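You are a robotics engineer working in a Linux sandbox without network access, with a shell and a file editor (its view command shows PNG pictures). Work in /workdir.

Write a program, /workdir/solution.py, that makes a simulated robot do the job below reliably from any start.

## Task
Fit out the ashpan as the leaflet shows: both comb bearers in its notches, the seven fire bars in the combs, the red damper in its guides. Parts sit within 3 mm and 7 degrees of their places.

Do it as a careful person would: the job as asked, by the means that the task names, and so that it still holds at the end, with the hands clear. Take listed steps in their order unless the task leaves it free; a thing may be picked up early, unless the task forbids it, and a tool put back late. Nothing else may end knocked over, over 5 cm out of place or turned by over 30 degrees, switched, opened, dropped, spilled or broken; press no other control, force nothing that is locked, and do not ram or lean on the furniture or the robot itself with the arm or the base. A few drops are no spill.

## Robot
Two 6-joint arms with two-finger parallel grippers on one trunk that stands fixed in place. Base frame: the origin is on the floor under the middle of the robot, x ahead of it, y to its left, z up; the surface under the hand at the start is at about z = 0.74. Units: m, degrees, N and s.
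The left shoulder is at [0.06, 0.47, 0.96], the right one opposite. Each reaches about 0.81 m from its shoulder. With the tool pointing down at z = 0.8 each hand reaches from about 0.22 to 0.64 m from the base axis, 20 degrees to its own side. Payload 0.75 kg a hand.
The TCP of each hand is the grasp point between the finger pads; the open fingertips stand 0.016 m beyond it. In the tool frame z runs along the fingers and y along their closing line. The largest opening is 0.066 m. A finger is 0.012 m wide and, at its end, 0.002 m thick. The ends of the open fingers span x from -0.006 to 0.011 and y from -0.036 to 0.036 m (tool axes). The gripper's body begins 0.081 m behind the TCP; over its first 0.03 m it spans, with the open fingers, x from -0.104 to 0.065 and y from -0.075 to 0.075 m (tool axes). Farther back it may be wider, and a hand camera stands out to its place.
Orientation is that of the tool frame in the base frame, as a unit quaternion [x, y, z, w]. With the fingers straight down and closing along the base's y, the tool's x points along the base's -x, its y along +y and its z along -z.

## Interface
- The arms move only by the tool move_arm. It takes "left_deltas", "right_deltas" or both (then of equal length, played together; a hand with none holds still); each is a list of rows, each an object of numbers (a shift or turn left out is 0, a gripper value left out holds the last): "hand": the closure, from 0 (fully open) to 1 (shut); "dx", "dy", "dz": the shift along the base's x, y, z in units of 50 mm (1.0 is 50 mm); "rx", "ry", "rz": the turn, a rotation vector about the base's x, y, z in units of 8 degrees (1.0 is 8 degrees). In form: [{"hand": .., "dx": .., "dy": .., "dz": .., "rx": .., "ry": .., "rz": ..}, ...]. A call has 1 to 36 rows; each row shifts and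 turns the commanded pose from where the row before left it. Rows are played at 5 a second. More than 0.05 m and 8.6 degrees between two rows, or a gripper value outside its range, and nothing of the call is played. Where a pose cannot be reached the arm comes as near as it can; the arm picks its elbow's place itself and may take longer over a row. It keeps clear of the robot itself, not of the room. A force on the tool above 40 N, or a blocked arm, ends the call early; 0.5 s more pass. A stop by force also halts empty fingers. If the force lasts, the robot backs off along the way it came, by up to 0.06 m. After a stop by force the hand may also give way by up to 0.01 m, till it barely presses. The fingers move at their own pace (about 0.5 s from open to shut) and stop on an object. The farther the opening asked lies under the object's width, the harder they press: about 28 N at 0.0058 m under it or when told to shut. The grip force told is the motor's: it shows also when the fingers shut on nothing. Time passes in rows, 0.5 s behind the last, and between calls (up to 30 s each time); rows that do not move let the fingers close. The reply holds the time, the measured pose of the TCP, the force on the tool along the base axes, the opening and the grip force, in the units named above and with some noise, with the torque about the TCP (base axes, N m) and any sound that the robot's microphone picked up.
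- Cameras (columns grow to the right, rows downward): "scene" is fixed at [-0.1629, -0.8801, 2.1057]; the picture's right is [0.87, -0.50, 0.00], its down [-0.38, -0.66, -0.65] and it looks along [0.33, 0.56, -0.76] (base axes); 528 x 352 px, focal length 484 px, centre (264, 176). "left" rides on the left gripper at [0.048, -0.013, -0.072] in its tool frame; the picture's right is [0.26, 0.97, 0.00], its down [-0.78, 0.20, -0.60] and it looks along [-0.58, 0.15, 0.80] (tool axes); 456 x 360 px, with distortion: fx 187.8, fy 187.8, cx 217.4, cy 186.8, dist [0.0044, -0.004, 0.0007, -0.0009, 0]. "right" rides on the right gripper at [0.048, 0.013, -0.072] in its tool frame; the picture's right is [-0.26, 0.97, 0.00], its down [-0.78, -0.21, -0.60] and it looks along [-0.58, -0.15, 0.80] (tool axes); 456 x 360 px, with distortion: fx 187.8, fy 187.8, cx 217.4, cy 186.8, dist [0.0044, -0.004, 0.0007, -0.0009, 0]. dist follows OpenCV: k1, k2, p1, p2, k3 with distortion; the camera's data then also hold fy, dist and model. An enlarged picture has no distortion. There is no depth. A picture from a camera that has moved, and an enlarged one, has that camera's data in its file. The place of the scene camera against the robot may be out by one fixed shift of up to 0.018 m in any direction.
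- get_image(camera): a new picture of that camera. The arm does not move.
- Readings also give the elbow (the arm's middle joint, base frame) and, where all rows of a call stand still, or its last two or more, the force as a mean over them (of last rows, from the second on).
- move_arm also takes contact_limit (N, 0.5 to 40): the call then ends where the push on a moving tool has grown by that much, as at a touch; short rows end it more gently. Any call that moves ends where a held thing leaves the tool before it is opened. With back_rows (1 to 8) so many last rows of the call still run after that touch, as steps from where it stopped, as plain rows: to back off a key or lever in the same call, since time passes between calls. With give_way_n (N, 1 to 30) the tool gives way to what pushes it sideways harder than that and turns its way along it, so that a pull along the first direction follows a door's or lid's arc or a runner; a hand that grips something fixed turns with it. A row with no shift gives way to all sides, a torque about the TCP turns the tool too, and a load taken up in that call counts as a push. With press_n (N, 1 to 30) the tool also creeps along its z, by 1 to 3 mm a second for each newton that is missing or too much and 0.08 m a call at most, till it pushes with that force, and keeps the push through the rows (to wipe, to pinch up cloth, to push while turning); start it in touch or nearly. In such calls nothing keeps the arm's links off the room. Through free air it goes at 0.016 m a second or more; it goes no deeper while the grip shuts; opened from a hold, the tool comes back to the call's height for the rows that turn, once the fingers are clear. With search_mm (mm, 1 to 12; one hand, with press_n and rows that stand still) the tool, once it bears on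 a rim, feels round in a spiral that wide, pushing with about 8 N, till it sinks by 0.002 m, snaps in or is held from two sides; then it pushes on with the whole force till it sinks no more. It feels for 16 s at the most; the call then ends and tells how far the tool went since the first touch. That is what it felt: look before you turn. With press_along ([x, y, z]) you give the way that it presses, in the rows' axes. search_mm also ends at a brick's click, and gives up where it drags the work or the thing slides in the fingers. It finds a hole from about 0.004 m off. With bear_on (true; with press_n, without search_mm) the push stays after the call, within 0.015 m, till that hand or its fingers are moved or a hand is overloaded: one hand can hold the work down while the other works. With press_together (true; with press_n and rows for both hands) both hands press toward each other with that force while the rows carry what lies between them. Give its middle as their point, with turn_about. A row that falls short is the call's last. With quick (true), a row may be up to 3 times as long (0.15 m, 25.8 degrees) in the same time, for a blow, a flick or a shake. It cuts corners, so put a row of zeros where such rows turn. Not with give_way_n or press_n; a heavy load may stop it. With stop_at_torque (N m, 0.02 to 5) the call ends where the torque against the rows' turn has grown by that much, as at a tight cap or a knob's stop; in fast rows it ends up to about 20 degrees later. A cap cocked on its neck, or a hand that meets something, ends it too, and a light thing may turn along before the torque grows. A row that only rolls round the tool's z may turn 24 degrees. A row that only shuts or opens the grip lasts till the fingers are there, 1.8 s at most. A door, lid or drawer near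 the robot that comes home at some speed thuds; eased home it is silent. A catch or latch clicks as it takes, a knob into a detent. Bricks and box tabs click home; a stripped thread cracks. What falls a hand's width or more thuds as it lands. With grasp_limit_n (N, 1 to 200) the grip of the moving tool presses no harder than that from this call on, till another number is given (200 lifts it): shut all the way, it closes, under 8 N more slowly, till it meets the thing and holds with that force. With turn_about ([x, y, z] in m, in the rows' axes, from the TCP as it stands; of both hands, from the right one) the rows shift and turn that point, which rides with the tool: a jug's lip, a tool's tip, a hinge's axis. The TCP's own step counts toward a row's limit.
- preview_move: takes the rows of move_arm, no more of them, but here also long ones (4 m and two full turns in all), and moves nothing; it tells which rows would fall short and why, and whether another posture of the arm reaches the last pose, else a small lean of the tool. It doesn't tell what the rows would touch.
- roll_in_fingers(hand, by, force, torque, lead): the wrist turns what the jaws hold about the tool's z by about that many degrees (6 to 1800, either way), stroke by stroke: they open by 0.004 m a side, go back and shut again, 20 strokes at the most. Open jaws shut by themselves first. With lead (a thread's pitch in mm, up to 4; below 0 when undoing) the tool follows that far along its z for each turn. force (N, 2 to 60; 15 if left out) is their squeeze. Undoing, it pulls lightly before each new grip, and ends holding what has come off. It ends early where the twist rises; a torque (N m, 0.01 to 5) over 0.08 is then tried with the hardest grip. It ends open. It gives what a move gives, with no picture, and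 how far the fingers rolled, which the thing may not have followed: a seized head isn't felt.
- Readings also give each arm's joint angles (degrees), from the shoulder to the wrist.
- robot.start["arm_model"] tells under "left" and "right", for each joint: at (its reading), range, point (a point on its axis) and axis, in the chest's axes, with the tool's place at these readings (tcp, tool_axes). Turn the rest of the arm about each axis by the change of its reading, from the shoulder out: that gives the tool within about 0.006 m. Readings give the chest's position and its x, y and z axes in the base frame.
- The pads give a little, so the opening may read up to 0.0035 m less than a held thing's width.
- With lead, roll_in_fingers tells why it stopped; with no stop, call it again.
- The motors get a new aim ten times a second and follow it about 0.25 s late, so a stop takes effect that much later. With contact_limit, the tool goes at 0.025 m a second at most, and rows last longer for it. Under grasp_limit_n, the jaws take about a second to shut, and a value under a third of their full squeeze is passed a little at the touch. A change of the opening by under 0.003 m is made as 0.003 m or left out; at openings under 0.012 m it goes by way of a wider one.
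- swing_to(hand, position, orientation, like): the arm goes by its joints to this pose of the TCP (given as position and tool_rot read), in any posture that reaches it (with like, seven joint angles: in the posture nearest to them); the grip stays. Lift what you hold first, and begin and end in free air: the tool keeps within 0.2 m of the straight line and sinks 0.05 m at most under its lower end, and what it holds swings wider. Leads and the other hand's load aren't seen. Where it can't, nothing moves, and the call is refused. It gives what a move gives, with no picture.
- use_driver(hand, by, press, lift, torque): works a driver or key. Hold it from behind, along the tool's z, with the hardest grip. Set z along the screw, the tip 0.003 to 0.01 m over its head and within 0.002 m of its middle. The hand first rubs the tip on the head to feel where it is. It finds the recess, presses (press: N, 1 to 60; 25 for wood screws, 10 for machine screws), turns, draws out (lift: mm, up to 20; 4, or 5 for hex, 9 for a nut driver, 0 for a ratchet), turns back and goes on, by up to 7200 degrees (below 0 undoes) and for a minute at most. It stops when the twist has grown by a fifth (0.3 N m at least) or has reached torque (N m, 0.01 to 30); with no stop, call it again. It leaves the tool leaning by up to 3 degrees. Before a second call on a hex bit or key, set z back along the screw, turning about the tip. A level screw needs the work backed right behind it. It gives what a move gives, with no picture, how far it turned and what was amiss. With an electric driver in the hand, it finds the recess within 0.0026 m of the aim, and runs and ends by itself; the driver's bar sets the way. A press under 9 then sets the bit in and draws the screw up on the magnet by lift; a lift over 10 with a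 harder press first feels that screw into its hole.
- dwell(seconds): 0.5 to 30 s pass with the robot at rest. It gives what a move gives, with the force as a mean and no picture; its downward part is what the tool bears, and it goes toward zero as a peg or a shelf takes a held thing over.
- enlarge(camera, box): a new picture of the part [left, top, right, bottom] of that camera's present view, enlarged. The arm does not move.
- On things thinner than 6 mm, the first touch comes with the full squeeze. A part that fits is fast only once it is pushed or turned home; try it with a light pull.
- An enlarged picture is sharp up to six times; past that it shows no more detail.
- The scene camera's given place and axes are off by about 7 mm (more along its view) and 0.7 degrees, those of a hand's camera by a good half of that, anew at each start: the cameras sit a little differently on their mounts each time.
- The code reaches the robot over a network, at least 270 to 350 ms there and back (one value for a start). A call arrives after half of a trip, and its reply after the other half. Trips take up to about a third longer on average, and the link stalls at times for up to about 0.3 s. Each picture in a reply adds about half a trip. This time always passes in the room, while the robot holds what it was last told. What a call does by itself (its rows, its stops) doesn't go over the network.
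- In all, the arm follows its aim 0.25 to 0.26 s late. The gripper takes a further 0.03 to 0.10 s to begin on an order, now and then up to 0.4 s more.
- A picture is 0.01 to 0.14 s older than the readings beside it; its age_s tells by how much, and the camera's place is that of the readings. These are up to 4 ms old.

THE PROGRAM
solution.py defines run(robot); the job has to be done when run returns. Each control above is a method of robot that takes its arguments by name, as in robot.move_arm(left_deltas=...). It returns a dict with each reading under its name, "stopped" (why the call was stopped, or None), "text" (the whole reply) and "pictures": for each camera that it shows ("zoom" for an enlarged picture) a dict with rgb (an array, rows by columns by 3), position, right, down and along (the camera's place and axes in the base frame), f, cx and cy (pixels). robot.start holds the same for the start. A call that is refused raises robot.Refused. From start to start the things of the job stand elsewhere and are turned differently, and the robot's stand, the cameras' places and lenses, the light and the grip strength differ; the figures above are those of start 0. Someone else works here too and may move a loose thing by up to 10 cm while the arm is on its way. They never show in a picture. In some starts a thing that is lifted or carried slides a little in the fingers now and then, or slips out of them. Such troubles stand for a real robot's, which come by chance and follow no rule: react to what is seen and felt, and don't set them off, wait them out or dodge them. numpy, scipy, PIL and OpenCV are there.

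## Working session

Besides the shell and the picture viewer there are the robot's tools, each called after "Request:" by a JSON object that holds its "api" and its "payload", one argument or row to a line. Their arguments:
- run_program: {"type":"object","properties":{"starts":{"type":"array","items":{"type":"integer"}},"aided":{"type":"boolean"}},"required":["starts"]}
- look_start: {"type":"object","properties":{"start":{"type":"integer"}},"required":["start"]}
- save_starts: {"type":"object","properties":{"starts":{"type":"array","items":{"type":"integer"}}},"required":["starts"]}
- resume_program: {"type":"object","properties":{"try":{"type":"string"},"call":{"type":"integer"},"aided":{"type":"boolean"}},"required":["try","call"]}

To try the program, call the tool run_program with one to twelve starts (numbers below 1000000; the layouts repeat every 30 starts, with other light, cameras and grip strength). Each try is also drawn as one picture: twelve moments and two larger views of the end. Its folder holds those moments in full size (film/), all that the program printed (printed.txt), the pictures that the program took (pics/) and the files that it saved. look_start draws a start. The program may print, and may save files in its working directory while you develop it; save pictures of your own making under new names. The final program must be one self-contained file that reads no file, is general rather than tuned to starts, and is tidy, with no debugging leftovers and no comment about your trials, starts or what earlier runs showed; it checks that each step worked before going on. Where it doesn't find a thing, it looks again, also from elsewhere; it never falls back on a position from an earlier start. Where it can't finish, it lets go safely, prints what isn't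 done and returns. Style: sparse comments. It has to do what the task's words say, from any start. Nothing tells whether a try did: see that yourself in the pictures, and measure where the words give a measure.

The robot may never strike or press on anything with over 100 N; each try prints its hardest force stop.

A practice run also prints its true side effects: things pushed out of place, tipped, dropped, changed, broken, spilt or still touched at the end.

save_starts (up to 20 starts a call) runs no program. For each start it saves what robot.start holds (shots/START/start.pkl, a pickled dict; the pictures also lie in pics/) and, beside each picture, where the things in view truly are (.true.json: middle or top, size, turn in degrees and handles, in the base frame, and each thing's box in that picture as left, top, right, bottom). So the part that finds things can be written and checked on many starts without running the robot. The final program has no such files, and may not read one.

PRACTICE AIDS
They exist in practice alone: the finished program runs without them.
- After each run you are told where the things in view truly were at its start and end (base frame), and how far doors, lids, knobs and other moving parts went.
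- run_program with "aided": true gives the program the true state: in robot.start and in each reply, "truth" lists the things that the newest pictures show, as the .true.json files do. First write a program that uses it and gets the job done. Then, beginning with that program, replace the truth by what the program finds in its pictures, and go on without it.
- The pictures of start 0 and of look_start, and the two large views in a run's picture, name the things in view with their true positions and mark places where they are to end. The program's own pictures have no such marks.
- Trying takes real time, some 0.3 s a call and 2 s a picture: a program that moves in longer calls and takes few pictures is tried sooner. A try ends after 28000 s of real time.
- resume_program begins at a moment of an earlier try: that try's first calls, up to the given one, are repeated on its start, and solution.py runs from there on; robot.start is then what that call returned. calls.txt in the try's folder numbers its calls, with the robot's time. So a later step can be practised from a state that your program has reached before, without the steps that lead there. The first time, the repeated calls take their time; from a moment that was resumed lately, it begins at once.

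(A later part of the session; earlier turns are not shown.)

```bash
cd /workdir && cat lib/a_geom.py lib/c_arm.py
```

```text
"""Fit out the ashpan: two comb bearers, seven fire bars, then the damper.

Models of the parts are matched to the edges in the hand cameras' pictures. One Kalman filter holds the
places of all things and the errors of both arms, so every look also calibrates the arm that took it.
"""
import collections
import contextlib
import copy
import functools
import itertools

import cv2
import numpy as np
from scipy.linalg import block_diag
from scipy.ndimage import maximum_filter1d
from scipy.optimize import linear_sum_assignment
from scipy.spatial import ConvexHull, cKDTree
from scipy.spatial.transform import Rotation

MM, DEG = 0.001, np.pi / 180
TABLE = 0.74
RANDOM = np.random.default_rng(0)


class Setback(Exception):
    """A step did not work; the job takes a new look and plans again."""


class OutOfReach(Setback):
    """An arm stopped short of its goal without touching anything."""


# ---------------------------------------------------------------- poses

def pose(shift=(0, 0, 0), turn=(0, 0, 0)):
    T = np.eye(4)
    T[:3, :3] = cv2.Rodrigues(np.array(turn, float))[0]
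    T[:3, 3] = shift
    return T


def invert(T):
    out = np.eye(4)
    out[:3, :3], out[:3, 3] = T[:3, :3].T, -T[:3, :3].T @ T[:3, 3]
    return out


def apply(T, points):
    return points @ T[:3, :3].T + T[:3, 3]


def raised(T, height):
    return pose((0, 0, height)) @ T


def step_between(A, B):
    """Shift and rotation vector, in the outer axes, that take pose A to pose B."""
    return np.r_[B[:3, 3] - A[:3, 3], Rotation.from_matrix(B[:3, :3] @ A[:3, :3].T).as_rotvec()]


def part_way(T, step, share):
    return pose(T[:3, 3] + share * step[:3], share * step[3:]) @ pose(-T[:3, 3]) @ T


def adjoint(T):
    R, out = T[:3, :3], np.zeros((6, 6))
    out[:3, :3] = out[3:, 3:] = R
    out[:3, 3:] = np.cross(T[:3, 3], R.T).T
    return out


def unit(v):
    return v / np.maximum(np.linalg.norm(v, axis=-1, keepdims=True), 1e-12)


def spread(shift, turn):
    """Standard deviations of a pose, from millimetres and degrees."""
    return np.r_[np.ones(3) * shift * MM, np.ones(3) * turn * DEG]


# ---------------------------------------------------------------- shapes, as unions of convex pieces in mm

class Shape:
    def __init__(self, pieces, spacing=2 * MM):
        self.pieces = [np.array(p, float) * MM for p in pieces]
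        planes, lines = [], []
        for v in self.pieces:
            faces = ConvexHull(v).equations
            faces = faces[np.unique(faces.round(5), axis=0, return_index=True)[1]]
            on = np.abs(v @ faces[:, :3].T + faces[:, 3]) < 1e-7
            planes.append(faces)
            lines += [(v[i], v[j]) for i, j in itertools.combinations(range(len(v)), 2) if (on[i] & on[j]).sum() > 1]
        most = max(map(len, planes))
        self.planes = np.array([np.vstack([f] + [f[:1]] * (most - len(f))) for f in planes])
        self.low, self.high = np.vstack(self.pieces).min(0), np.vstack(self.pieces).max(0)
        self.middle = (self.low + self.high) / 2
        self.sample_edges(lines, spacing)

    def sample_edges(self, lines, spacing):
        around = (np.arange(24)[:, None] + 0.37) * np.pi / 12
        rows = []
        for k, (a, b) in enumerate(lines):
            n = max(1, round(np.linalg.norm(b - a) / spacing))
            along = unit(b - a)
            across = unit(np.cross(along, (0.3, 0.5, 0.8)))
            ring = 0.05 * MM * (np.cos(around) * across + np.sin(around) * np.cross(along, across))
            points = a + (np.arange(n)[:, None] + 0.5) / n * (b - a)
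            solid = (self.distance((points[:, None] + ring).reshape(-1, 3)) < 1e-9).reshape(n, 24).sum(1)
            rows += [np.r_[p, (b - a) / n, k, s] for p, s in zip(points, solid) if s < 24 and abs(s - 12) > 1]
        rows = np.array(rows)
        rows = rows[np.sort(np.unique(rows[:, :3].round(4), axis=0, return_index=True)[1])]
        self.points, self.steps, self.line, self.convex = rows[:, :3], rows[:, 3:6], rows[:, 6], rows[:, 7] < 12
        self.rank = np.arange(len(rows)) * 0.618034 % 1
        self.cloud = np.vstack([self.points[self.convex][::2]] + self.pieces)

    def distance(self, points):
        return (self.planes[:, :, :3] @ points.T + self.planes[:, :, 3:]).max(1).min(0)

    def cast(self, origin, rays):
        """How far along each ray the shape is met, in ray lengths."""
        out = np.full(len(rays), np.inf)
        with np.errstate(all='ignore'):
            a, b = (self.low - origin) / rays, (self.high - origin) / rays
            near = np.minimum(a, b).max(1) <= np.maximum(a, b).min(1)
            slope = self.planes[:, :, :3] @ rays[near].T
            t = -(self.planes[:, :, :3] @ origin + self.planes[:, :, 3])[:, :, None] / slope
        enter, leave = np.where(slope < 0, t, -np.inf).max(1), np.where(slope >= 0, t, np.inf).min(1)
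        out[near] = np.where((enter < leave) & (enter > 0), enter, np.inf).min(0)
        return out


def clearance(first, second, limit):
    """Least distance, up to limit, between two lists of (shape, pose)."""
    for (a, A), (b, B) in itertools.product(first, second):
        centres = apply(A, a.middle) - apply(B, b.middle)
        if np.linalg.norm(centres) - (np.linalg.norm(a.high - a.low) + np.linalg.norm(b.high - b.low)) / 2 > limit:
            continue
        for mover, solid, T in ((a, b, invert(B) @ A), (b, a, invert(A) @ B)):
            points = apply(T, mover.cloud)
            points = points[((points > solid.low - limit) & (points < solid.high + limit)).all(1)]
            if len(points):
                limit = min(limit, solid.distance(points).min())
    return limit


def box(x0, x1, y0, y1, z0, z1):
    return np.array(list(itertools.product((x0, x1), (y0, y1), (z0, z1))), float)


def slab_xz(outline, y0, y1):
    return np.array([(x, y, z) for x, z in outline for y in (y0, y1)], float)


def slab_yz(outline, x0, x1):
    return np.array([(x, y, z) for y, z in outline for x in (x0, x1)], float)


def mirrored(pieces, axis):
    return pieces + [p * np.where(np.arange(3) == axis, -1, 1) for p in pieces]


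def teeth(slots, end, floor, top, narrow, wide):
    """Outlines of the teeth that stand between tapered slots."""
    feet = [-end] + [s + d for s in slots for d in (-narrow, narrow)] + [end]
    tops = [-end] + [s + d for s in slots for d in (-wide, wide)] + [end]
    return [[(feet[i], floor), (feet[i + 1], floor), (tops[i + 1], top), (tops[i], top)] for i in range(0, len(feet), 2)]


def pan_pieces():
    side = [box(78.2, 81, -91, 91, 0, 40), box(48.2, 78.2, -91, -88.2, 12, 38.6),
            box(58, 66, -95.6, -91, 3.8, 42), box(51, 66, -98.1, -95.6, 3.8, 43.5)]
    side += mirrored([slab_yz([(69.8, 40), (91, 40), (91, 50), (71.2, 50), (69.8, 48.3)], 78.2, 81)], 1)
    side.append(slab_yz([(s * y, z) for y, z in ((60.2, 40), (60.2, 48.3), (58.8, 50)) for s in (-1, 1)], 78.2, 81))
    return mirrored(side, 0) + [box(-78.2, 78.2, -88.2, 88.2, 0, 3), box(-78.2, 78.2, 88.2, 91, 0, 50),
                                box(-78.2, 78.2, -91, -88.2, 0, 12), box(-78.2, 78.2, -91, -88.2, 38.6, 50),
                                box(-66, 66, -98.1, -91, 0, 3.8)]


def bar_pieces():
    outlines = [(85, 0), (85, 15)], [(60, 15), (57, 22.5), (28.5, 26.6), (3, 28)]
    return [[(a * x, b * (6 - z / 7), -z) for x, z in o for a in (-1, 1) for b in (-1, 1)] for o in outlines]


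def bearer_pieces():
    back = [box(-88, 88, -4, 4, -14.5, -9), slab_xz([(-76.8, -14.5), (76.8, -14.5), (72.6, -25), (-72.6, -25)], -4, 4)]
    return back + [slab_xz(t, -4, 4) for t in teeth(range(-63, 64, 21), 88, -9, 0, 4.5, 6.9)]


def damper_pieces():
    plate = [(s * x, z) for x, z in ((57, -24), (57, -64), (53.5, -68)) for s in (-1, 1)]
    return [slab_xz(plate, -1.5, 1.5), box(-16, 16, -1.5, 1.5, -24, 0)]


RACK_SLOTS = range(-66, 67, 33)
IN_RACK = {'bar': 38, 'bearer': 47, 'damper': 76}


def rack_pieces():
    rail = [box(62, 70, -78, 78, 8, 22)] + [slab_yz(t, 62, 70) for t in teeth(RACK_SLOTS, 78, 22, 28, 4.2, 6.2)]
    return mirrored(rail, 0) + [box(-76, 76, -80, 80, 0, 8)]


def finger_pieces(side):
    wedge = [(x, y, 16) for x in (-1.2, 8.6) for y in (0, 1.8)] + [(x, y, -34) for x in (-19.1, 18.7) for y in (5, 23.8)]
    return [np.array(wedge) * (1, side, 1)]


def knuckle_pieces(side):
    layers = (-24, -15, 15, 6, 23), (-33, -20, 22, 6, 33), (-45, -24, 24, 7, 39), (-81, -24, 22, 7, 39)
    return [[(x, side * y, z) for z, x0, x1, y0, y1 in layers for x in (x0, x1) for y in (y0, y1)]]


SHAPES = {'pan': Shape(pan_pieces()), 'rack': Shape(rack_pieces()), 'bar': Shape(bar_pieces()),
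          'bearer': Shape(bearer_pieces()), 'damper': Shape(damper_pieces())}
FINGERS = {s: Shape(finger_pieces(s)) for s in (-1, 1)}
KNUCKLES = {s: Shape(knuckle_pieces(s), 4 * MM) for s in (-1, 1)}
PALM = Shape([box(-28, 28, -75, 75, -112, -81), box(28, 70, -25, 25, -102, -70), box(-115, -25, -25, 25, -162, -98),
              box(-30, 30, -30, 30, -225, -112)], 4 * MM)
FOREARM = Shape([box(-25, 300, -32, 32, -25, 25)], 8 * MM)
UPPER_ARM = Shape([box(-25, 75, -35, 35, -25, 320)], 8 * MM)
TIP = np.array([3.7, 0, 16]) * MM


# ---------------------------------------------------------------- arms

UPPER, OFFSET, FORE, HAND = 0.3, 0.06, 0.3, 0.2
TOOL_AXES = pose((HAND, 0, 0), (0, np.pi / 2, 0))
MOUNTS = {'left': pose((0.0481, -0.0128, -0.0717), (-0.5433, -0.4187, 1.2633)),
          'right': pose((0.0481, 0.0128, -0.0717), (-0.4479, -0.5826, 1.7585))}
JOINT_AXES = (2, 1, 1, 0, 1, 0)
WIDEST = 0.066
MASSES = {'bar': 0.27, 'bearer': 0.2, 'damper': 0.1}


def joint_frames(q):
    """The frame of each joint and of the tool, from the shoulder."""
    shifts = (0, 0, 0), (0, 0, 0), (OFFSET, 0, UPPER), (0, 0, 0), (FORE, 0, 0), (0, 0, 0)
    frames = [np.eye(4)]
    for shift, axis, angle in zip(shifts, JOINT_AXES, q - np.array([0, 0, np.pi / 2, 0, 0, 0])):
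        frames.append(frames[-1] @ pose(shift, np.eye(3)[axis] * angle))
    return frames[1:] + [frames[-1] @ TOOL_AXES]


def joint_twists(frames, about):
    axes = np.array([F[:3, k] for F, k in zip(frames, JOINT_AXES)])
    return np.vstack([np.cross(axes, about - np.array([F[:3, 3] for F in frames[:6]])).T, axes.T])


def joint_angles(T):
    """Angles that put the tool at T from the shoulder, elbow up; out of reach the arm is straight."""
    W = T @ invert(TOOL_AXES)
    x, y, z = W[:3, 3]
    upper, crank = np.hypot(UPPER, OFFSET), np.arctan2(OFFSET, UPPER)
    bend = np.arccos(np.clip((x * x + y * y + z * z - upper ** 2 - FORE ** 2) / (2 * upper * FORE), -1, 1))
    lift = np.arctan2(np.hypot(x, y), z) - np.arctan2(FORE * np.sin(bend), upper + FORE * np.cos(bend))
    swing = np.arctan2(y, x)
    M = (pose(turn=(0, np.pi / 2 - lift - bend, 0)) @ pose(turn=(0, 0, -swing)) @ W)[:3, :3]
    return np.array([swing, lift - crank, bend + crank, np.arctan2(M[1, 0], -M[2, 0]),
                     np.arccos(np.clip(M[0, 0], -1, 1)), np.arctan2(M[0, 1], M[0, 2])])


class Joints(Frame):
    """The chain from shoulder to tool; its six errors are the offsets of the joint readings."""

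    def __init__(self, belief, parent):
        super().__init__(belief, parent, None, np.array([0.7, 1, 1, 2, 2.5, 2.5]) * DEG)
        self.q, self.offset = np.zeros(6), np.zeros(6)

    def nudge(self, change):
        self.offset = self.offset + change

    def frames(self, q):
        base = self.parent.pose()
        return [base @ F for F in joint_frames(q + self.offset)]

    def pose(self):
        return self.frames(self.q)[-1]

    def twists(self):
        return joint_twists(self.frames(self.q), np.zeros(3))


class Lag:
    """Learns how far each joint stays behind its command, through weight and friction."""
    BAND = np.array([0.32, 0.8, 0.42, 0.2, 0.25, 0.22]) * DEG
    GIVE = np.array([0, -0.115, -0.12, -0.8, -0.8, 0]) * DEG
    LEAST_STEP = np.array([0.06, 0.08, 0.14, 0.14, 0.16, 0.16]) * DEG

    def __init__(self):
        self.gain = np.c_[np.zeros(6), self.GIVE, self.BAND]
        self.P = np.diag(np.c_[0.3 * self.BAND, 0.2 * self.GIVE, 0.25 * self.BAND].ravel() ** 2)

    @staticmethod
    def terms(q, way, load):
        frames = joint_frames(q)
        masses = ((2, 0.93, apply(frames[1], np.array([0.02, 0, 0.2]))), (3, 0.8, apply(frames[2], np.array([0.15, 0, 0]))),
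                  (6, 1.15, apply(frames[6], np.array([-0.008, 0, -0.125]))), (6, load, frames[6][:3, 3]))
        torque = sum(-9.81 * m * joint_twists(frames, at)[2] * (np.arange(6) < n) for n, m, at in masses)
        return np.c_[np.ones(6), torque, way]

    def command(self, q, way, load):
        return q + (self.gain * self.terms(q, way, load)).sum(1)

    def learn(self, goal, reached, way, load, travel):
        frames = joint_frames(goal)
        noise = np.linalg.pinv(joint_twists(frames, frames[-1][:3, 3]) / spread(0.6, 0.2)[:, None])
        R = noise @ noise.T + np.diag(np.where(np.abs(way) < 1, DEG, 0.06 * DEG) ** 2)
        A = block_diag(*self.terms(goal, way, load))
        self.P += np.diag(np.outer(self.BAND * min(0.06, 0.02 + travel / 2), (1, 0, 0.5)).ravel() ** 2)
        K = self.P @ A.T @ np.linalg.inv(A @ self.P @ A.T + R)
        self.gain += (K @ np.clip(goal - reached, -0.7 * DEG, 0.7 * DEG)).reshape(6, 3)
        self.P -= K @ A @ self.P


class Arm:
    LOW = np.array([-100, -60, 27, -120, 15, -168]) * DEG
    HIGH = np.array([100, 66, 165, 120, 120, 168]) * DEG

    def __init__(self, belief, start, side):
        self.side, self.sign = side, 1 if side == 'left' else -1
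        self.mirror = np.array([-self.sign, 1, 1, -self.sign, 1, -self.sign])
        self.shoulder = pose(np.add(start['arm_model'][side]['point'][1], start['chest position']))
        self.joints = Joints(belief, Frame(belief, None, self.shoulder, spread(8, 0.3)))
        self.tool = Frame(belief, self.joints, np.eye(4), spread((0.5, 0.5, 1), 0.1))
        self.camera = Frame(belief, self.tool, MOUNTS[side], spread(4, 0.4))
        self.lag, self.bias, self.first_picture = Lag(), np.zeros(3), Picture(start['pictures'][side])
        self.commanded = self.held = self.grip = None
        self.read(start)

    def read(self, reply):
        """Joint angles from all readings together, which is finer than any one of them."""
        q = np.delete(reply[self.side + '_joint angles'], 2) * self.mirror * DEG
        turn = Rotation.from_quat(reply[self.side + '_tool_rot']).as_rotvec()
        told, frames = invert(self.shoulder) @ pose(reply[self.side + '_position'] - self.bias, turn), joint_frames(q)
        J = joint_twists(frames, frames[-1][:3, 3]) / spread(0.15, 0.07)[:, None]
        miss = step_between(frames[-1], told) / spread(0.15, 0.07)
        self.joints.q = q + np.linalg.solve(J.T @ J + np.eye(6) / (0.05 * DEG) ** 2, J.T @ miss)
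        self.gap, self.force = reply[self.side + '_finger_gap'], reply[self.side + '_contact_force']

    def read_picture(self, picture):
        told = invert(self.shoulder) @ picture.told @ invert(MOUNTS[self.side])
        self.bias += 0.2 * np.clip(self.nominal(self.joints.q)[:3, 3] - (self.shoulder @ told)[:3, 3], -MM / 2, MM / 2)
        self.joints.q = joint_angles(told)

    def nominal(self, q):
        return self.shoulder @ joint_frames(q)[-1]

    def pose_at(self, q):
        return self.joints.frames(q)[-1] @ self.tool.local

    def solve(self, T):
        return joint_angles(invert(self.joints.parent.local) @ T @ invert(self.tool.local)) - self.joints.offset

    def slack(self, q):
        """How far the joints are from their limits, the elbow from being stretched."""
        return np.minimum(q + self.joints.offset * (0, 0, 1, 0, 0, 0) - self.LOW, self.HIGH - q)

    def allows(self, q, margin=0):
        return self.slack(q).min() > margin

    def load(self):
        return MASSES[self.held.kind] if self.held else 0

    def lost_load(self):
        return self.held is not None and self.gap < 0.3 * self.grip.width

    def solids(self, q=None, gap=None):
        frames = self.joints.frames(self.joints.q if q is None else q)
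        hand = hand_solids(frames[-1] @ self.tool.local, self.gap if gap is None else gap)
        return hand + [(FOREARM, frames[3]), (UPPER_ARM, frames[1])]

    def rows_to(self, q):
        goal = self.nominal(q)
        step = step_between(self.commanded, goal) / spread(50, 8)
        n = int(max(np.linalg.norm(step[:3]) / 0.98, np.linalg.norm(step[3:]) / 1.05)) + 1
        self.commanded = goal
        return [dict(zip(('dx', 'dy', 'dz', 'rx', 'ry', 'rz'), map(float, step / n)))] * n

    def rows(self, path, pace):
        """Rows along a path of joint angles, eased in and out, that push each joint through its friction."""
        path = np.array([self.joints.q] + list(path))
        poses = [self.nominal(q) for q in path]
        steps = np.array([step_between(A, B) for A, B in zip(poses, poses[1:])])
        cost = np.maximum(np.linalg.norm(steps[:, :3], axis=1) / pace,
                          np.linalg.norm(steps[:, 3:], axis=1) / min(7.5 * DEG, 6 * pace))
        arc = np.r_[0, np.cumsum(cost + 1e-9)]
        count = int(arc[-1]) + 2
        speed = np.minimum(1, np.minimum(np.arange(1, count + 1) / 2, (np.arange(count, 0, -1) - 0.4) / 2.6))
        marks = np.cumsum(speed) / speed.sum() * arc[-1]
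        stops = np.array([np.interp(marks, arc, joint) for joint in path.T]).T
        rows, way = [], np.zeros(6)
        for before, q in zip(np.vstack([path[:1], stops]), stops):
            way = np.clip(way + (q - before) / Lag.LEAST_STEP, -1, 1)
            rows += self.rows_to(self.lag.command(q, way, self.load()))
        self.aim = stops[-1], way, np.abs(path[-1] - path[0]).max()
        return rows + [{}]


def hand_solids(T, gap):
    return [(part[s], T @ pose((0, s * gap / 2, 0))) for part in (FINGERS, KNUCKLES) for s in (-1, 1)] + [(PALM, T)]
```

```bash
cd /workdir && cat lib/d_rig.py lib/g_plan.py
```

```text
# ---------------------------------------------------------------- the robot as a whole

ENOUGH = {'pan': 0.5, 'rack': 0.4, 'bar': 0.55, 'bearer': 0.45, 'damper': 0.45}


class Rig:
    """Moves the arms and keeps the belief in line with the pictures."""
    SLACK = np.diag(spread(0.15, 0.1) ** 2)

    def __init__(self, robot):
        self.robot, self.belief = robot, Belief()
        self.arms = [Arm(self.belief, robot.start, side) for side in ('left', 'right')]
        self.things, self.backdrop = [], []

    def known(self):
        return [thing for thing in self.things if thing.known]

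    def other(self, arm):
        return self.arms[arm is self.arms[0]]

    def holder(self, thing):
        return next((arm for arm in self.arms if arm.held is thing), None)

    def read(self, reply):
        for arm in self.arms:
            arm.read(reply)
        return reply

    def take_command(self, arm):
        """Rows count from the last command, so give one outright at the start and after a stop."""
        q = arm.lag.command(arm.joints.q, np.zeros(6), arm.load())
        T = arm.commanded = arm.nominal(q)
        try:
            self.read(self.robot.swing_to(hand=arm.side, position=T[:3, 3].tolist(),
                                          orientation=Rotation.from_matrix(T[:3, :3]).as_quat().tolist(),
                                          like=np.insert(q * arm.mirror / DEG, 2, 0).tolist()))
        except self.robot.Refused:
            pass

    def play(self, arm, rows):
        for i in range(0, len(rows), 36):
            reply = self.read(self.robot.move_arm(**{arm.side + '_deltas': rows[i:i + 36]}))
            trouble = 'a part has slipped from the fingers' if any(a.lost_load() for a in self.arms) else reply['stopped']
            if trouble or 'out of reach' in reply['text']:
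                arm.commanded = None
                raise Setback(trouble) if trouble else OutOfReach(f'the {arm.side} arm fell short')

    def follow(self, arm, path, pace=0.035, free=True):
        if arm.commanded is None:
            self.take_command(arm)
        self.play(arm, arm.rows(path, pace))
        goal, way, travel = arm.aim
        arm.joints.loosen(np.full(6, 0.04 * DEG * np.sqrt(travel)))
        if free:
            arm.lag.learn(goal, arm.joints.q, way, arm.load(), travel)

    def reach(self, arm, goal, pace=0.012, free=True, start=None):
        """Go straight to a pose of the tool."""
        start = arm.tool.pose() if start is None else start
        step = step_between(start, goal)
        n = int(np.linalg.norm(step[:3]) / (4 * MM)) + 1
        self.follow(arm, [arm.solve(part_way(start, step, t)) for t in np.arange(n + 1) / n], pace, free)

    def slide(self, arm, start, goal):
        """Move the tool against friction, making up for how far it trails; then ease off and tell the shift made."""
        before, aim = arm.tool.pose(), goal
        for _ in range(5):
            self.reach(arm, aim, pace=0.006, free=False, start=start)
            miss = np.r_[(goal - arm.tool.pose())[:2, 3], 0]
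            if np.linalg.norm(miss) < 2 * MM:
                break
            start, aim = aim, pose(unit(miss) * min(np.linalg.norm(miss), 0.01)) @ aim
        self.reach(arm, arm.tool.pose(), free=False)
        return arm.tool.pose() @ invert(before)

    def set_gap(self, arm, gap):
        self.play(arm, [{'hand': float(np.clip(1 - gap / WIDEST, 0, 1))}])

    def snap(self, arm, spot=None):
        """A picture from the hand; with a spot, the part round it enlarged twice."""
        if spot is None:
            picture = Picture(self.robot.get_image(camera=arm.side)['pictures'][arm.side])
        else:
            centre = arm.first_picture.project(apply(invert(arm.camera.pose()), spot))
            left, top = np.clip(centre - (114, 90), 0, (228, 180)).astype(int).tolist()
            reply = self.robot.enlarge(camera=arm.side, box=[left, top, left + 228, top + 180])
            picture = Picture(reply['pictures']['zoom'])
        arm.read_picture(picture)
        arm.joints.loosen(np.full(6, 0.02 * DEG))
        picture.arm, picture.q = arm, arm.joints.q
        if spot is None and arm.held is None and arm.gap > 0.02:
            fingers = Edges(picture, invert(arm.camera.local), hand_solids(np.eye(4), arm.gap)[:2], [], outline=True)
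            self.measure(arm.tool, arm.camera, fingers, 0.6)
        own, view = arm.solids(), invert(arm.camera.pose())
        picture.mask([(s, view @ T) for s, T in own[:4] + own[5:] + self.other(arm).solids()], 4 * picture.zoom)
        return picture

    def edges(self, picture, thing):
        view = invert(picture.arm.camera.pose())
        others = [(t.shape, view @ t.pose()) for t in self.known() if t is not thing]
        return Edges(picture, view @ thing.pose(), [(thing.shape, np.eye(4))], others)

    def measure(self, frame, camera, edges, enough, guess=None):
        """Fit the frame to the picture and take the result in if it is likely and has enough support."""
        A = frame.against(camera)
        S = A @ self.belief.P @ A.T + self.SLACK
        edges.claimed = edges.picture.claimed(frame)
        found, H, support = edges.fit(invert(camera.pose()) @ frame.pose(), S, guess)
        if support >= enough and found @ np.linalg.solve(S, found) < 60:
            self.belief.update(A, S, H, found)
            edges.picture.claims[frame] = edges.matched
            return support
        return min(support, enough - 0.01)

    def study(self, picture, things, seen=None, trial=False):
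        """Measure the things in a picture, the surest first; seen is a guess at the pose in the camera's frame."""
        arm = picture.arm
        now, arm.joints.q = arm.joints.q, picture.q
        for thing in sorted(things, key=lambda t: t.doubt(self.things[0])[:3].sum() + (self.holder(t) is not None)):
            edges, guess = self.edges(picture, thing), None
            if seen is not None:
                guess = step_between(np.eye(4), invert(thing.pose()) @ arm.camera.pose() @ seen)
            picture.support.pop(thing, None)
            if edges.count >= 25:
                enough = np.inf if trial else ENOUGH[thing.kind]
                picture.support[thing] = self.measure(thing, arm.camera, edges, enough, guess), edges.count
        arm.joints.q = now
        self.anchor()

    def anchor(self):
        """Pictures only tell how things lie to each other, so keep the whole from drifting off the shoulders."""
        left, right = (arm.joints.parent.local[:3, 3] for arm in self.arms)
        told = np.mean([arm.shoulder[:3, 3] for arm in self.arms], 0)
        back = pose(told * (1, 1, 0), (0, 0, np.arctan2(*(left - right)[:2]))) @ pose((left + right) * (-0.5, -0.5, 0))
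        for frame in self.belief.frames:
            if frame.parent is None:
                frame.local = back @ frame.local


# ---------------------------------------------------------------- grips and seats

# A face to take a thing by: its roll about the long axis, where the pads bear (y, z), how much deeper the
# fingertips go, the width, and the offsets from the middle.
Face = collections.namedtuple('Face', 'roll bearing depth width offsets cost swivel', defaults=(0, 0))
FACES = {'bar': [Face(0, (0, 0), 9, 12, (0, 15, 28)), Face(180, (0, -15), 3, 9, (0, 14))]
         + [Face(roll, (0, -13.7), 3.3, 27, (0, 7)) for roll in (82, -82)],
         'bearer': [Face(0, (0, -8), 8, 8, (0, 10.5, 21, 31.5)), Face(0, (0, -5.5), 5.5, 8, (10.5, 31.5), 1),
                    Face(180, (0, -17), 7, 8, (0, 21))] + [Face(roll, (0, -12.5), 3, 25, (10.5,)) for roll in (90, -90)],
         'damper': [Face(0, (0, -6), 6, 3, (0, 8)), Face(0, (0, -31), 7, 3, (36,), 1)]
         + [Face(roll, (0, -46), 1, 44, (32,)) for roll in (90, -90)],
         'pan': [Face(0, (89.6, 46), 6, 2.8, (0, 12, 24, 36), 0, swivel) for swivel in (0, 180)]
         + [Face(0, (79.6, 46), 6, 2.8, (0, 12, 24, 36, 48), 0, swivel) for swivel in (90, -90)]}
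EASY_OFFSET = {'bar': 9, 'bearer': 20, 'damper': 25, 'pan': 100}
HOVER = 0.06
COMPASS = np.arange(12) * 30 * DEG


class Grip:
    """A pose of the tool on a thing. Begun with a tilt, it rolls the thing into line as the fingers shut."""

    def __init__(self, kind, face, offset, lean, yaw, tilt=0):
        self.recipe = kind, face, offset, lean, yaw
        self.roll, self.width = face.roll * DEG, (face.width + 2 * face.depth * np.sin(abs(tilt) * DEG)) * MM
        self.pinch = (pose(turn=(0, 0, face.swivel * DEG)) @ pose(np.r_[0, face.bearing] * MM, (self.roll, 0, 0))
                      @ pose(turn=(0, 0, yaw)) @ pose((-offset * MM, 0, 0), (tilt * DEG, 0, 0)))
        sunk = face.depth - 4.9 * np.sin(abs(lean) * DEG) * (0.4 if face.roll == 0 else 1)
        tips = np.array([-np.tan(lean * DEG), 0, -1]) * sunk * MM
        self.local = self.pinch @ pose(tips) @ facing(0, lean * DEG) @ pose(-TIP)
        self.cost = (offset / EASY_OFFSET[kind]) ** 2 + ((lean - 20) / 35) ** 2 + max(0, abs(lean) - 30) / 12 + face.cost

    def tilted(self, tilt):
        return Grip(*self.recipe, tilt)

    def moved(self, local):
        grip = copy.copy(self)
        grip.local = local
        return grip

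    def outward(self, part_pose):
        return part_pose[:3, :3] @ self.pinch[:3, 2]

    def tool(self, part_pose, height=0):
        """Tool pose on a part, or that far out from the gripped face."""
        return pose(self.outward(part_pose) * height) @ part_pose @ self.local


GRIPS = {kind: [Grip(kind, face, offset, lean, yaw) for face in faces
                for offset in sorted({*face.offsets, *np.negative(face.offsets)})
                for yaw in (0, np.pi) for lean in (-40, -28, -15, 0, 15, 28, 40)] for kind, faces in FACES.items()}
# Ways to come down on a part: cost, tilt, spare opening and the clearance needed (mm).
APPROACHES = [(cost + abs(tilt) / 7, tilt, spare, need) for tilt in (0, 11, -11, 22, -22, 32, -32)
              for cost, spare, need in ((0, 12, 3), (1, 7, 1.5), (4, 5, 0.5))]


class Seat:
    """A part's place in the pan, and the stops (aside, up) on the way in."""
    STOPS = {'bearer': [(0, 13)], 'bar': [(0, 12)], 'damper': [(-3, 43), (0.8, 43), (0, 30)]}

    def __init__(self, pan, kind, name, place, yaw):
        self.pan, self.kind, self.name = pan, kind, name
        self.locals = [pose(np.array(place) * MM, (0, 0, yaw + flip)) for flip in (0, np.pi)]
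        self.stops = [pose((0, aside * MM, up * MM)) for aside, up in self.STOPS[kind]]
        self.hover = pose((0, 0, 0.08 if kind == 'damper' else 0.05))

    def holds(self, part, height=3 * MM):
        """Whether both ends of the part are in this place, or less than the height above it."""
        ends = part.shape.middle + np.outer((-0.75, 0.75), part.shape.high * (1, 0, 0))
        play = 3.5 * MM, 3 * MM, height
        return self.pan.known and part.kind == self.kind and any(
            T[2, 2] > np.cos(10 * DEG) and (np.linalg.norm((apply(T, ends) - ends) / play, axis=1) < 1).all()
            for T in np.linalg.inv(self.pan.pose() @ np.array(self.locals)) @ part.pose())


def leaflet_order(pan):
    return ([Seat(pan, 'bearer', f'comb bearer {i + 1}', (0, y, 54.5), 0) for i, y in enumerate((-65, 65))]
            + [Seat(pan, 'bar', f'fire bar {i + 1}', (21 * (i - 3), 0, 61.8), np.pi / 2) for i in range(7)]
            + [Seat(pan, 'damper', 'damper', (0, -93.3, 71.8), 0)])


def strain(arm, *poses, margin=2 * DEG):
    """Cost of holding the tool at these poses; infinite where the arm can't."""
    worst = 0
    for T in poses:
        q = arm.solve(T)
        if not arm.allows(q, margin):
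            return np.inf
        worst = max(worst, 2 * np.exp(-arm.slack(q) / (8 * DEG)).sum() + (q[3] / 1.2) ** 2)
    return worst


def hands_apart(first, second):
    if np.linalg.norm((first.pinch - second.pinch)[:3, 3]) < 0.025:
        return False
    return all(clearance(hand_solids(first.tool(np.eye(4), a), first.width + 0.012),
                         hand_solids(second.tool(np.eye(4), b), second.width + 0.012), 0.02) > 0.009
               for a, b in ((0, 0), (0, 0.03), (0.03, 0)))


class Planner:
    """Chooses arms and grips that take a part to a seat, through hand-overs if need be."""
    BEYOND = 20
    # Shifts (mm) and turns (degrees) to try for the pan.
    NEAR = [s for s in itertools.product((-15, -30, -37, -43), range(-24, 25, 12), range(-24, 25, 6))
            if np.hypot(*s[:2]) < 45]
    FAR = list(itertools.product(range(-140, 61, 20), range(-80, 81, 20), (-24, 0, 24)))

    def __init__(self, rig, pan):
        self.rig, self.pan, self.pan_home = rig, pan, None
        self.variety = self.caution = 0

    def picks(self, part, T=None, dearest=np.inf):
        T = part.pose() if T is None else T
        costs = {(arm, grip): strain(arm, grip.tool(T), grip.tool(T, HOVER)) + grip.cost + self.variety * RANDOM.random()
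                 for arm in self.rig.arms for grip in GRIPS[part.kind] if grip.cost < dearest and grip.outward(T)[2] > 0.55}
        return {key: cost for key, cost in costs.items() if cost < np.inf}

    def put(self, arm, grip, seat, pan=None):
        """The cost of seating a part that the arm holds by this grip, and the better way round for it."""
        pan, options = self.pan.pose() if pan is None else pan, [(np.inf, None)]
        margin = (-2 if grip is arm.grip else 2) * DEG  # a planned grip needs room for how it really turns out
        for local in seat.locals if grip.roll == 0 else ():
            cost = strain(arm, grip.tool(pan @ local), grip.tool(pan @ seat.hover @ local), margin=margin)
            if cost < np.inf:
                hand = hand_solids(grip.tool(pan @ local), grip.width + 6 * MM)
                around = [(t.shape, pan if t is self.pan else t.pose()) for t in self.rig.known() if t.parent is None]
                if self.rig.open_room(hand) > 5 * MM and clearance(hand, around, 3 * MM) > 2 * MM:
                    options.append((cost, local))
        return min(options, key=lambda option: option[0])

    def puts(self, seat):
        costs = {(arm, grip): self.put(arm, grip, seat)[0] for arm in self.rig.arms for grip in GRIPS[seat.kind]}
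        return {key: cost for key, cost in costs.items() if cost < np.inf}

    def rank(self, parts, seats):
        """The parts, led by the one for the first seat with which all seats are filled with the least trouble."""
        picks, puts = [self.picks(part) for part in parts], [self.puts(seat) for seat in seats]
        cost = np.array([[min([15] + [pick[key] + put[key] for key in pick if key in put]) for pick in picks]
                         for put in puts])
        cost[0] -= 100
        best = parts[linear_sum_assignment(cost)[1][0]]
        return sorted(parts, key=lambda part: part is not best)

    def gets_down(self, arm, grip, part, T, spare=12, need=3):
        """Whether the open hand gets to its grip on the part, were that at T."""
        poses = [grip.tool(T, height) for height in (0, 0.012, 0.024, 0.036, HOVER)]
        return strain(arm, *poses) < np.inf and all(
            self.rig.clear(arm, U, grip.width + spare * MM, part, (need + self.caution) * MM) for U in poses)

    def onward(self, part, puts):
        """A test of whether an arm's grip leads on to one of the puts; without puts, to the table."""
        @functools.cache
        def test(arm, grip):
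            return ((arm, grip) in (puts or {}) or self.depot(arm, grip, part, puts) is not None
                    or puts and self.relay(arm, grip, part.kind, puts))
        return test

    def pick(self, part, puts):
        """Arm, grip and opening for taking a part, or None."""
        if any(self.rig.apart(part, raised(part.pose(), height * MM), 0) < -2 * MM for height in (9, 18, 30)):
            return None
        onward = self.onward(part, puts)
        options = [(cost + (puts or {}).get(key, 8) + way[0], key, way[1:]) for key, cost in self.picks(part).items()
                   for way in APPROACHES if key[1].roll == 0 or way[1] == 0]
        for _, (arm, grip), (tilt, spare, need) in sorted(options, key=lambda option: option[0]):
            tilted = grip.tilted(tilt)
            if self.gets_down(arm, tilted, part, part.pose(), spare, need) and onward(arm, grip):
                return arm, tilted, tilted.width + spare * MM
        return None

    def depot(self, arm, grip, part, puts=None):
        """A bare patch of the table for a held part; given puts, one where it stands and can be taken by one of them."""
        if puts is not None and (grip.roll != 0 or part.kind == 'damper'):
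            return None
        level, options = pose(turn=(-grip.roll, 0, 0)), []
        height = TABLE - apply(level, part.shape.cloud)[:, 2].min()
        takers = sorted(puts, key=lambda key: puts[key] + key[1].cost)[:8] if puts is not None else [(arm, grip)]
        for x, y, yaw in itertools.product((0.26, 0.285, 0.31, 0.35, 0.42, 0.49), np.arange(-0.2, 0.4, 0.04), COMPASS):
            T = pose((x, y, height), (0, 0, yaw)) @ level
            cost = strain(arm, grip.tool(T))
            if cost < np.inf and self.rig.on_table(part.shape, T) and self.rig.apart(part, T, 0.03) > 0.025:
                options += [(cost + strain(a, g.tool(T)) + g.cost + abs(y), T, a, g) for a, g in takers]
        for cost, T, taker, second in sorted(options, key=lambda option: option[0]):
            if cost < np.inf and all(self.gets_down(*key, part, T, 12, 6) for key in ((arm, grip), (taker, second))):
                return T
        return None

    def relay(self, giver, first, kind, puts, twice=True):
        """Where to hand the part over and the taker's grip, from which it is seated or once more handed over."""
        taker = self.rig.other(giver)
        grips = [grip for grip in GRIPS[kind] if (taker, grip) in puts or twice and first.roll != 0 and grip.roll == 0]
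        for second in sorted(grips, key=lambda grip: grip.cost + puts.get((taker, grip), 10)):
            meeting = self.meeting(giver, first, second) if hands_apart(first, second) else None
            if meeting is not None and ((taker, second) in puts or self.relay(taker, second, kind, puts, False)):
                return meeting, second
        return None

    def meeting(self, giver, first, second):
        """A pose of the part in the air at which both arms can have their grips on it."""
        taker, options = self.rig.other(giver), []
        for x, yaw in itertools.product((0.34, 0.4), COMPASS):
            T = pose((x, 0, TABLE + 0.19), (0, 0, yaw)) @ pose(turn=(-(first.roll + second.roll) / 2, 0, 0))
            options.append((strain(giver, first.tool(T), first.tool(T, HOVER))
                            + strain(taker, second.tool(T), second.tool(T, HOVER)), T))
        for cost, T in sorted(options, key=lambda option: option[0]):
            if cost < np.inf:
                one, two = (arm.solids(arm.solve(grip.tool(T)), grip.width)
                            for arm, grip in ((giver, first), (taker, second)))
                if clearance(one[4:], two[4:], 0.03) > 0.025 and self.rig.open_room(one[:5] + two[:5]) > 0.02:
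                    return T
        return None

    # ------------------------------------------------------------ sliding things

    def trouble(self, T, seats):
        """The cost of the hardest of these seats, were the pan at T."""
        worst = 0
        for seat in seats:
            places = T @ seat.locals[0], T @ seat.hover @ seat.locals[0]
            costs = {(arm, grip): strain(arm, *map(grip.tool, places)) + grip.cost
                     for arm in self.rig.arms for grip in GRIPS[seat.kind] if grip.roll == 0 and grip.cost < 3}
            best = next((key for key in sorted(costs, key=costs.get) if self.put(*key, seat, T)[0] < np.inf), None)
            if best is None or costs[best] == np.inf:
                return self.BEYOND
            worst = max(worst, costs[best])
        return worst

    def leeway(self, A, B):
        """How clear of other things the pan stays while it slides from pose A to pose B."""
        step = step_between(A, B)
        n = int(np.linalg.norm(step[:3]) / 0.02) + 2
        return min(self.rig.apart(self.pan, part_way(A, step, t), 8 * MM) for t in np.arange(1, n + 1) / n)

    def berths(self, shifts, seats):
        """Free places for the pan, shifted and turned from its own place, the best for these seats first."""
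        rig, options = self.rig, []
        for x, y, yaw in shifts:
            T = part_way(self.pan.pose() if self.pan_home is None else self.pan_home, spread((x, y, 0), (0, 0, yaw)), 1)
            room = min(rig.apart(self.pan, T, 8 * MM), rig.open_room([(self.pan.shape, raised(T, 0.01))]))
            if room > 2 * MM and rig.on_table(self.pan.shape, T):
                cost = self.trouble(T, seats[:3] + seats[3:][-2:]) + abs(yaw) / 40 - room / (5 * MM)
                options.append((cost + max(0, np.hypot(x, y) - 45) / 18, T))
        return [T for _, T in sorted(options, key=lambda option: option[0])]

    def haul(self, T):
        """Arm, grip and goal for sliding the pan straight to the pose T, or None."""
        now = self.pan.pose()
        step = step_between(now, T)
        # A sliding pan turns about its middle as if its friction lay on a ring of 65 mm.
        aside = 0.065 ** 2 * step[5] / np.linalg.norm(step[:3])
        way, costs = unit(step[:3]), self.picks(self.pan)
        for arm, grip in costs:
            lever = now[:3, :3] @ grip.pinch[:3, 3]
            costs[arm, grip] += abs(np.cross(lever, way)[2] - aside) / (8 * MM) + 5 * (lever @ way < 0)
        return next(((*key, T) for key in sorted(costs, key=costs.get)[:40]
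                     if all(self.gets_down(*key, self.pan, part_way(now, step, t)) for t in (0, 1, 0.5))), None)

    def legs(self, T):
        """The goals of first slides after which the pan has a free straight way to the pose T."""
        now = self.pan.pose()
        for x, y, yaw in (1, 1, 1), (0, 1, 0), (1, 0, 0), (0, 1, 1), (1, 0, 1):
            via = part_way(now, step_between(now, T) * (x, y, 0, 0, 0, yaw), 1)
            if np.linalg.norm((via - now)[:3, 3]) > 8 * MM and min(self.leeway(now, via), self.leeway(via, T)) > 2 * MM:
                yield via

    def pull(self, seats):
        """The next slide to bring these seats into reach, a far one only where no near one does; or None."""
        trouble = self.trouble(self.pan.pose(), seats)
        if trouble < (5 if self.pan_home is None else 10):
            return None
        goals = (T for shifts in [self.NEAR] + [self.FAR] * (trouble == self.BEYOND)
                 for T in self.berths(shifts, seats)[:12] if self.trouble(T, seats) < trouble - 1.5)
        return next(filter(None, (self.haul(via) for T in goals for via in self.legs(T))), None)

    def drags(self, part):
        """The shifts along which a part can be slid, shortest first."""
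        rig, T, shifts = self.rig, part.pose(), []
        least = rig.apart(part, raised(T, 2 * MM), 0) - 1.5 * MM
        for angle in np.arctan2(T[1, 0], T[0, 0]) + np.r_[-3, 3, 177, 183, 0:360:30] * DEG:
            for shift in np.arange(1, 19)[:, None] * 8 * MM * (np.cos(angle), np.sin(angle), 0):
                U = pose(shift) @ T
                if (rig.apart(part, raised(U, 2 * MM), 0) < least or rig.open_room([(part.shape, raised(U, 0.01))]) < 0
                        or not rig.on_table(part.shape, U) and shift[:2] @ (1, 2) < 0):
                    break
                shifts.append(shift)
        return sorted(shifts, key=lambda shift: np.linalg.norm(shift) + 0.01 * self.variety * RANDOM.random())

    def rescue(self, part, puts):
        """For a part that no grip gets at: arm, pose of the shut fingertips on it and the shift that frees it, or None."""
        shifts, onward = self.drags(part), self.onward(part, puts)
        for shift in shifts:
            U = pose(shift) @ part.pose()
            picks = self.picks(part, U, 9)
            if any(self.gets_down(*key, part, U) and onward(*key) for key in sorted(picks, key=picks.get)[:50]):
                # Fingertips slip a little on a bar's smooth side, so they go further where there is room.
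                longer = [s for s in shifts if unit(s) @ unit(shift) > 0.9999 and np.linalg.norm(s - shift) < 0.025]
                shift = max(longer, key=np.linalg.norm) if part.kind == 'bar' else shift
                touch = self.touch(part, shift)
                if touch:
                    return *touch, shift
        for shift in RANDOM.permutation(shifts)[:12]:
            touch = self.touch(part, shift)
            if touch:
                return *touch, shift
        return None

    def touch(self, part, shift):
        """The arm and the tool's pose with which to press on a part so that it follows the shift."""
        rig, T, options = self.rig, part.pose(), []
        for offset in np.arange(-3, 4) * 0.02:
            above = apply(T, part.shape.middle + (offset, 0, 0)) + (0, 0, 0.1)
            drop = part.shape.cast(apply(invert(T), above), -T[2:3, :3])[0]
            lever, way = offset * T[:3, 0], unit(shift)
            cost = (np.linalg.norm(np.cross(lever, way)) - 0.3 * lever @ way) / 0.01 + (offset / 0.04) ** 2
            for arm, yaw, lean in itertools.product(rig.arms, range(0, 360, 30), (-30, -15, 0, 15, 30)) if drop < 1 else ():
                tips = above - (0, 0, drop - 4.9 * MM * np.sin(abs(lean) * DEG))
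                U = pose(tips) @ facing(yaw * DEG, lean * DEG) @ pose(-TIP)
                options.append((cost + (lean / 20) ** 2 + strain(arm, U, raised(U, HOVER), pose(shift) @ U), arm, U))
        stops = [pose((0, 0, 0.02))] + [pose(t * shift) for t in np.linspace(0, 1, int(np.linalg.norm(shift) / 0.012) + 2)]
        for need, (cost, arm, U) in itertools.product((5, 2), sorted(options, key=lambda option: option[0])[:200]):
            if cost < np.inf and all(rig.clear(arm, stop @ U, 0, part, need * MM) for stop in stops):
                return arm, invert(T) @ U
        return None
```

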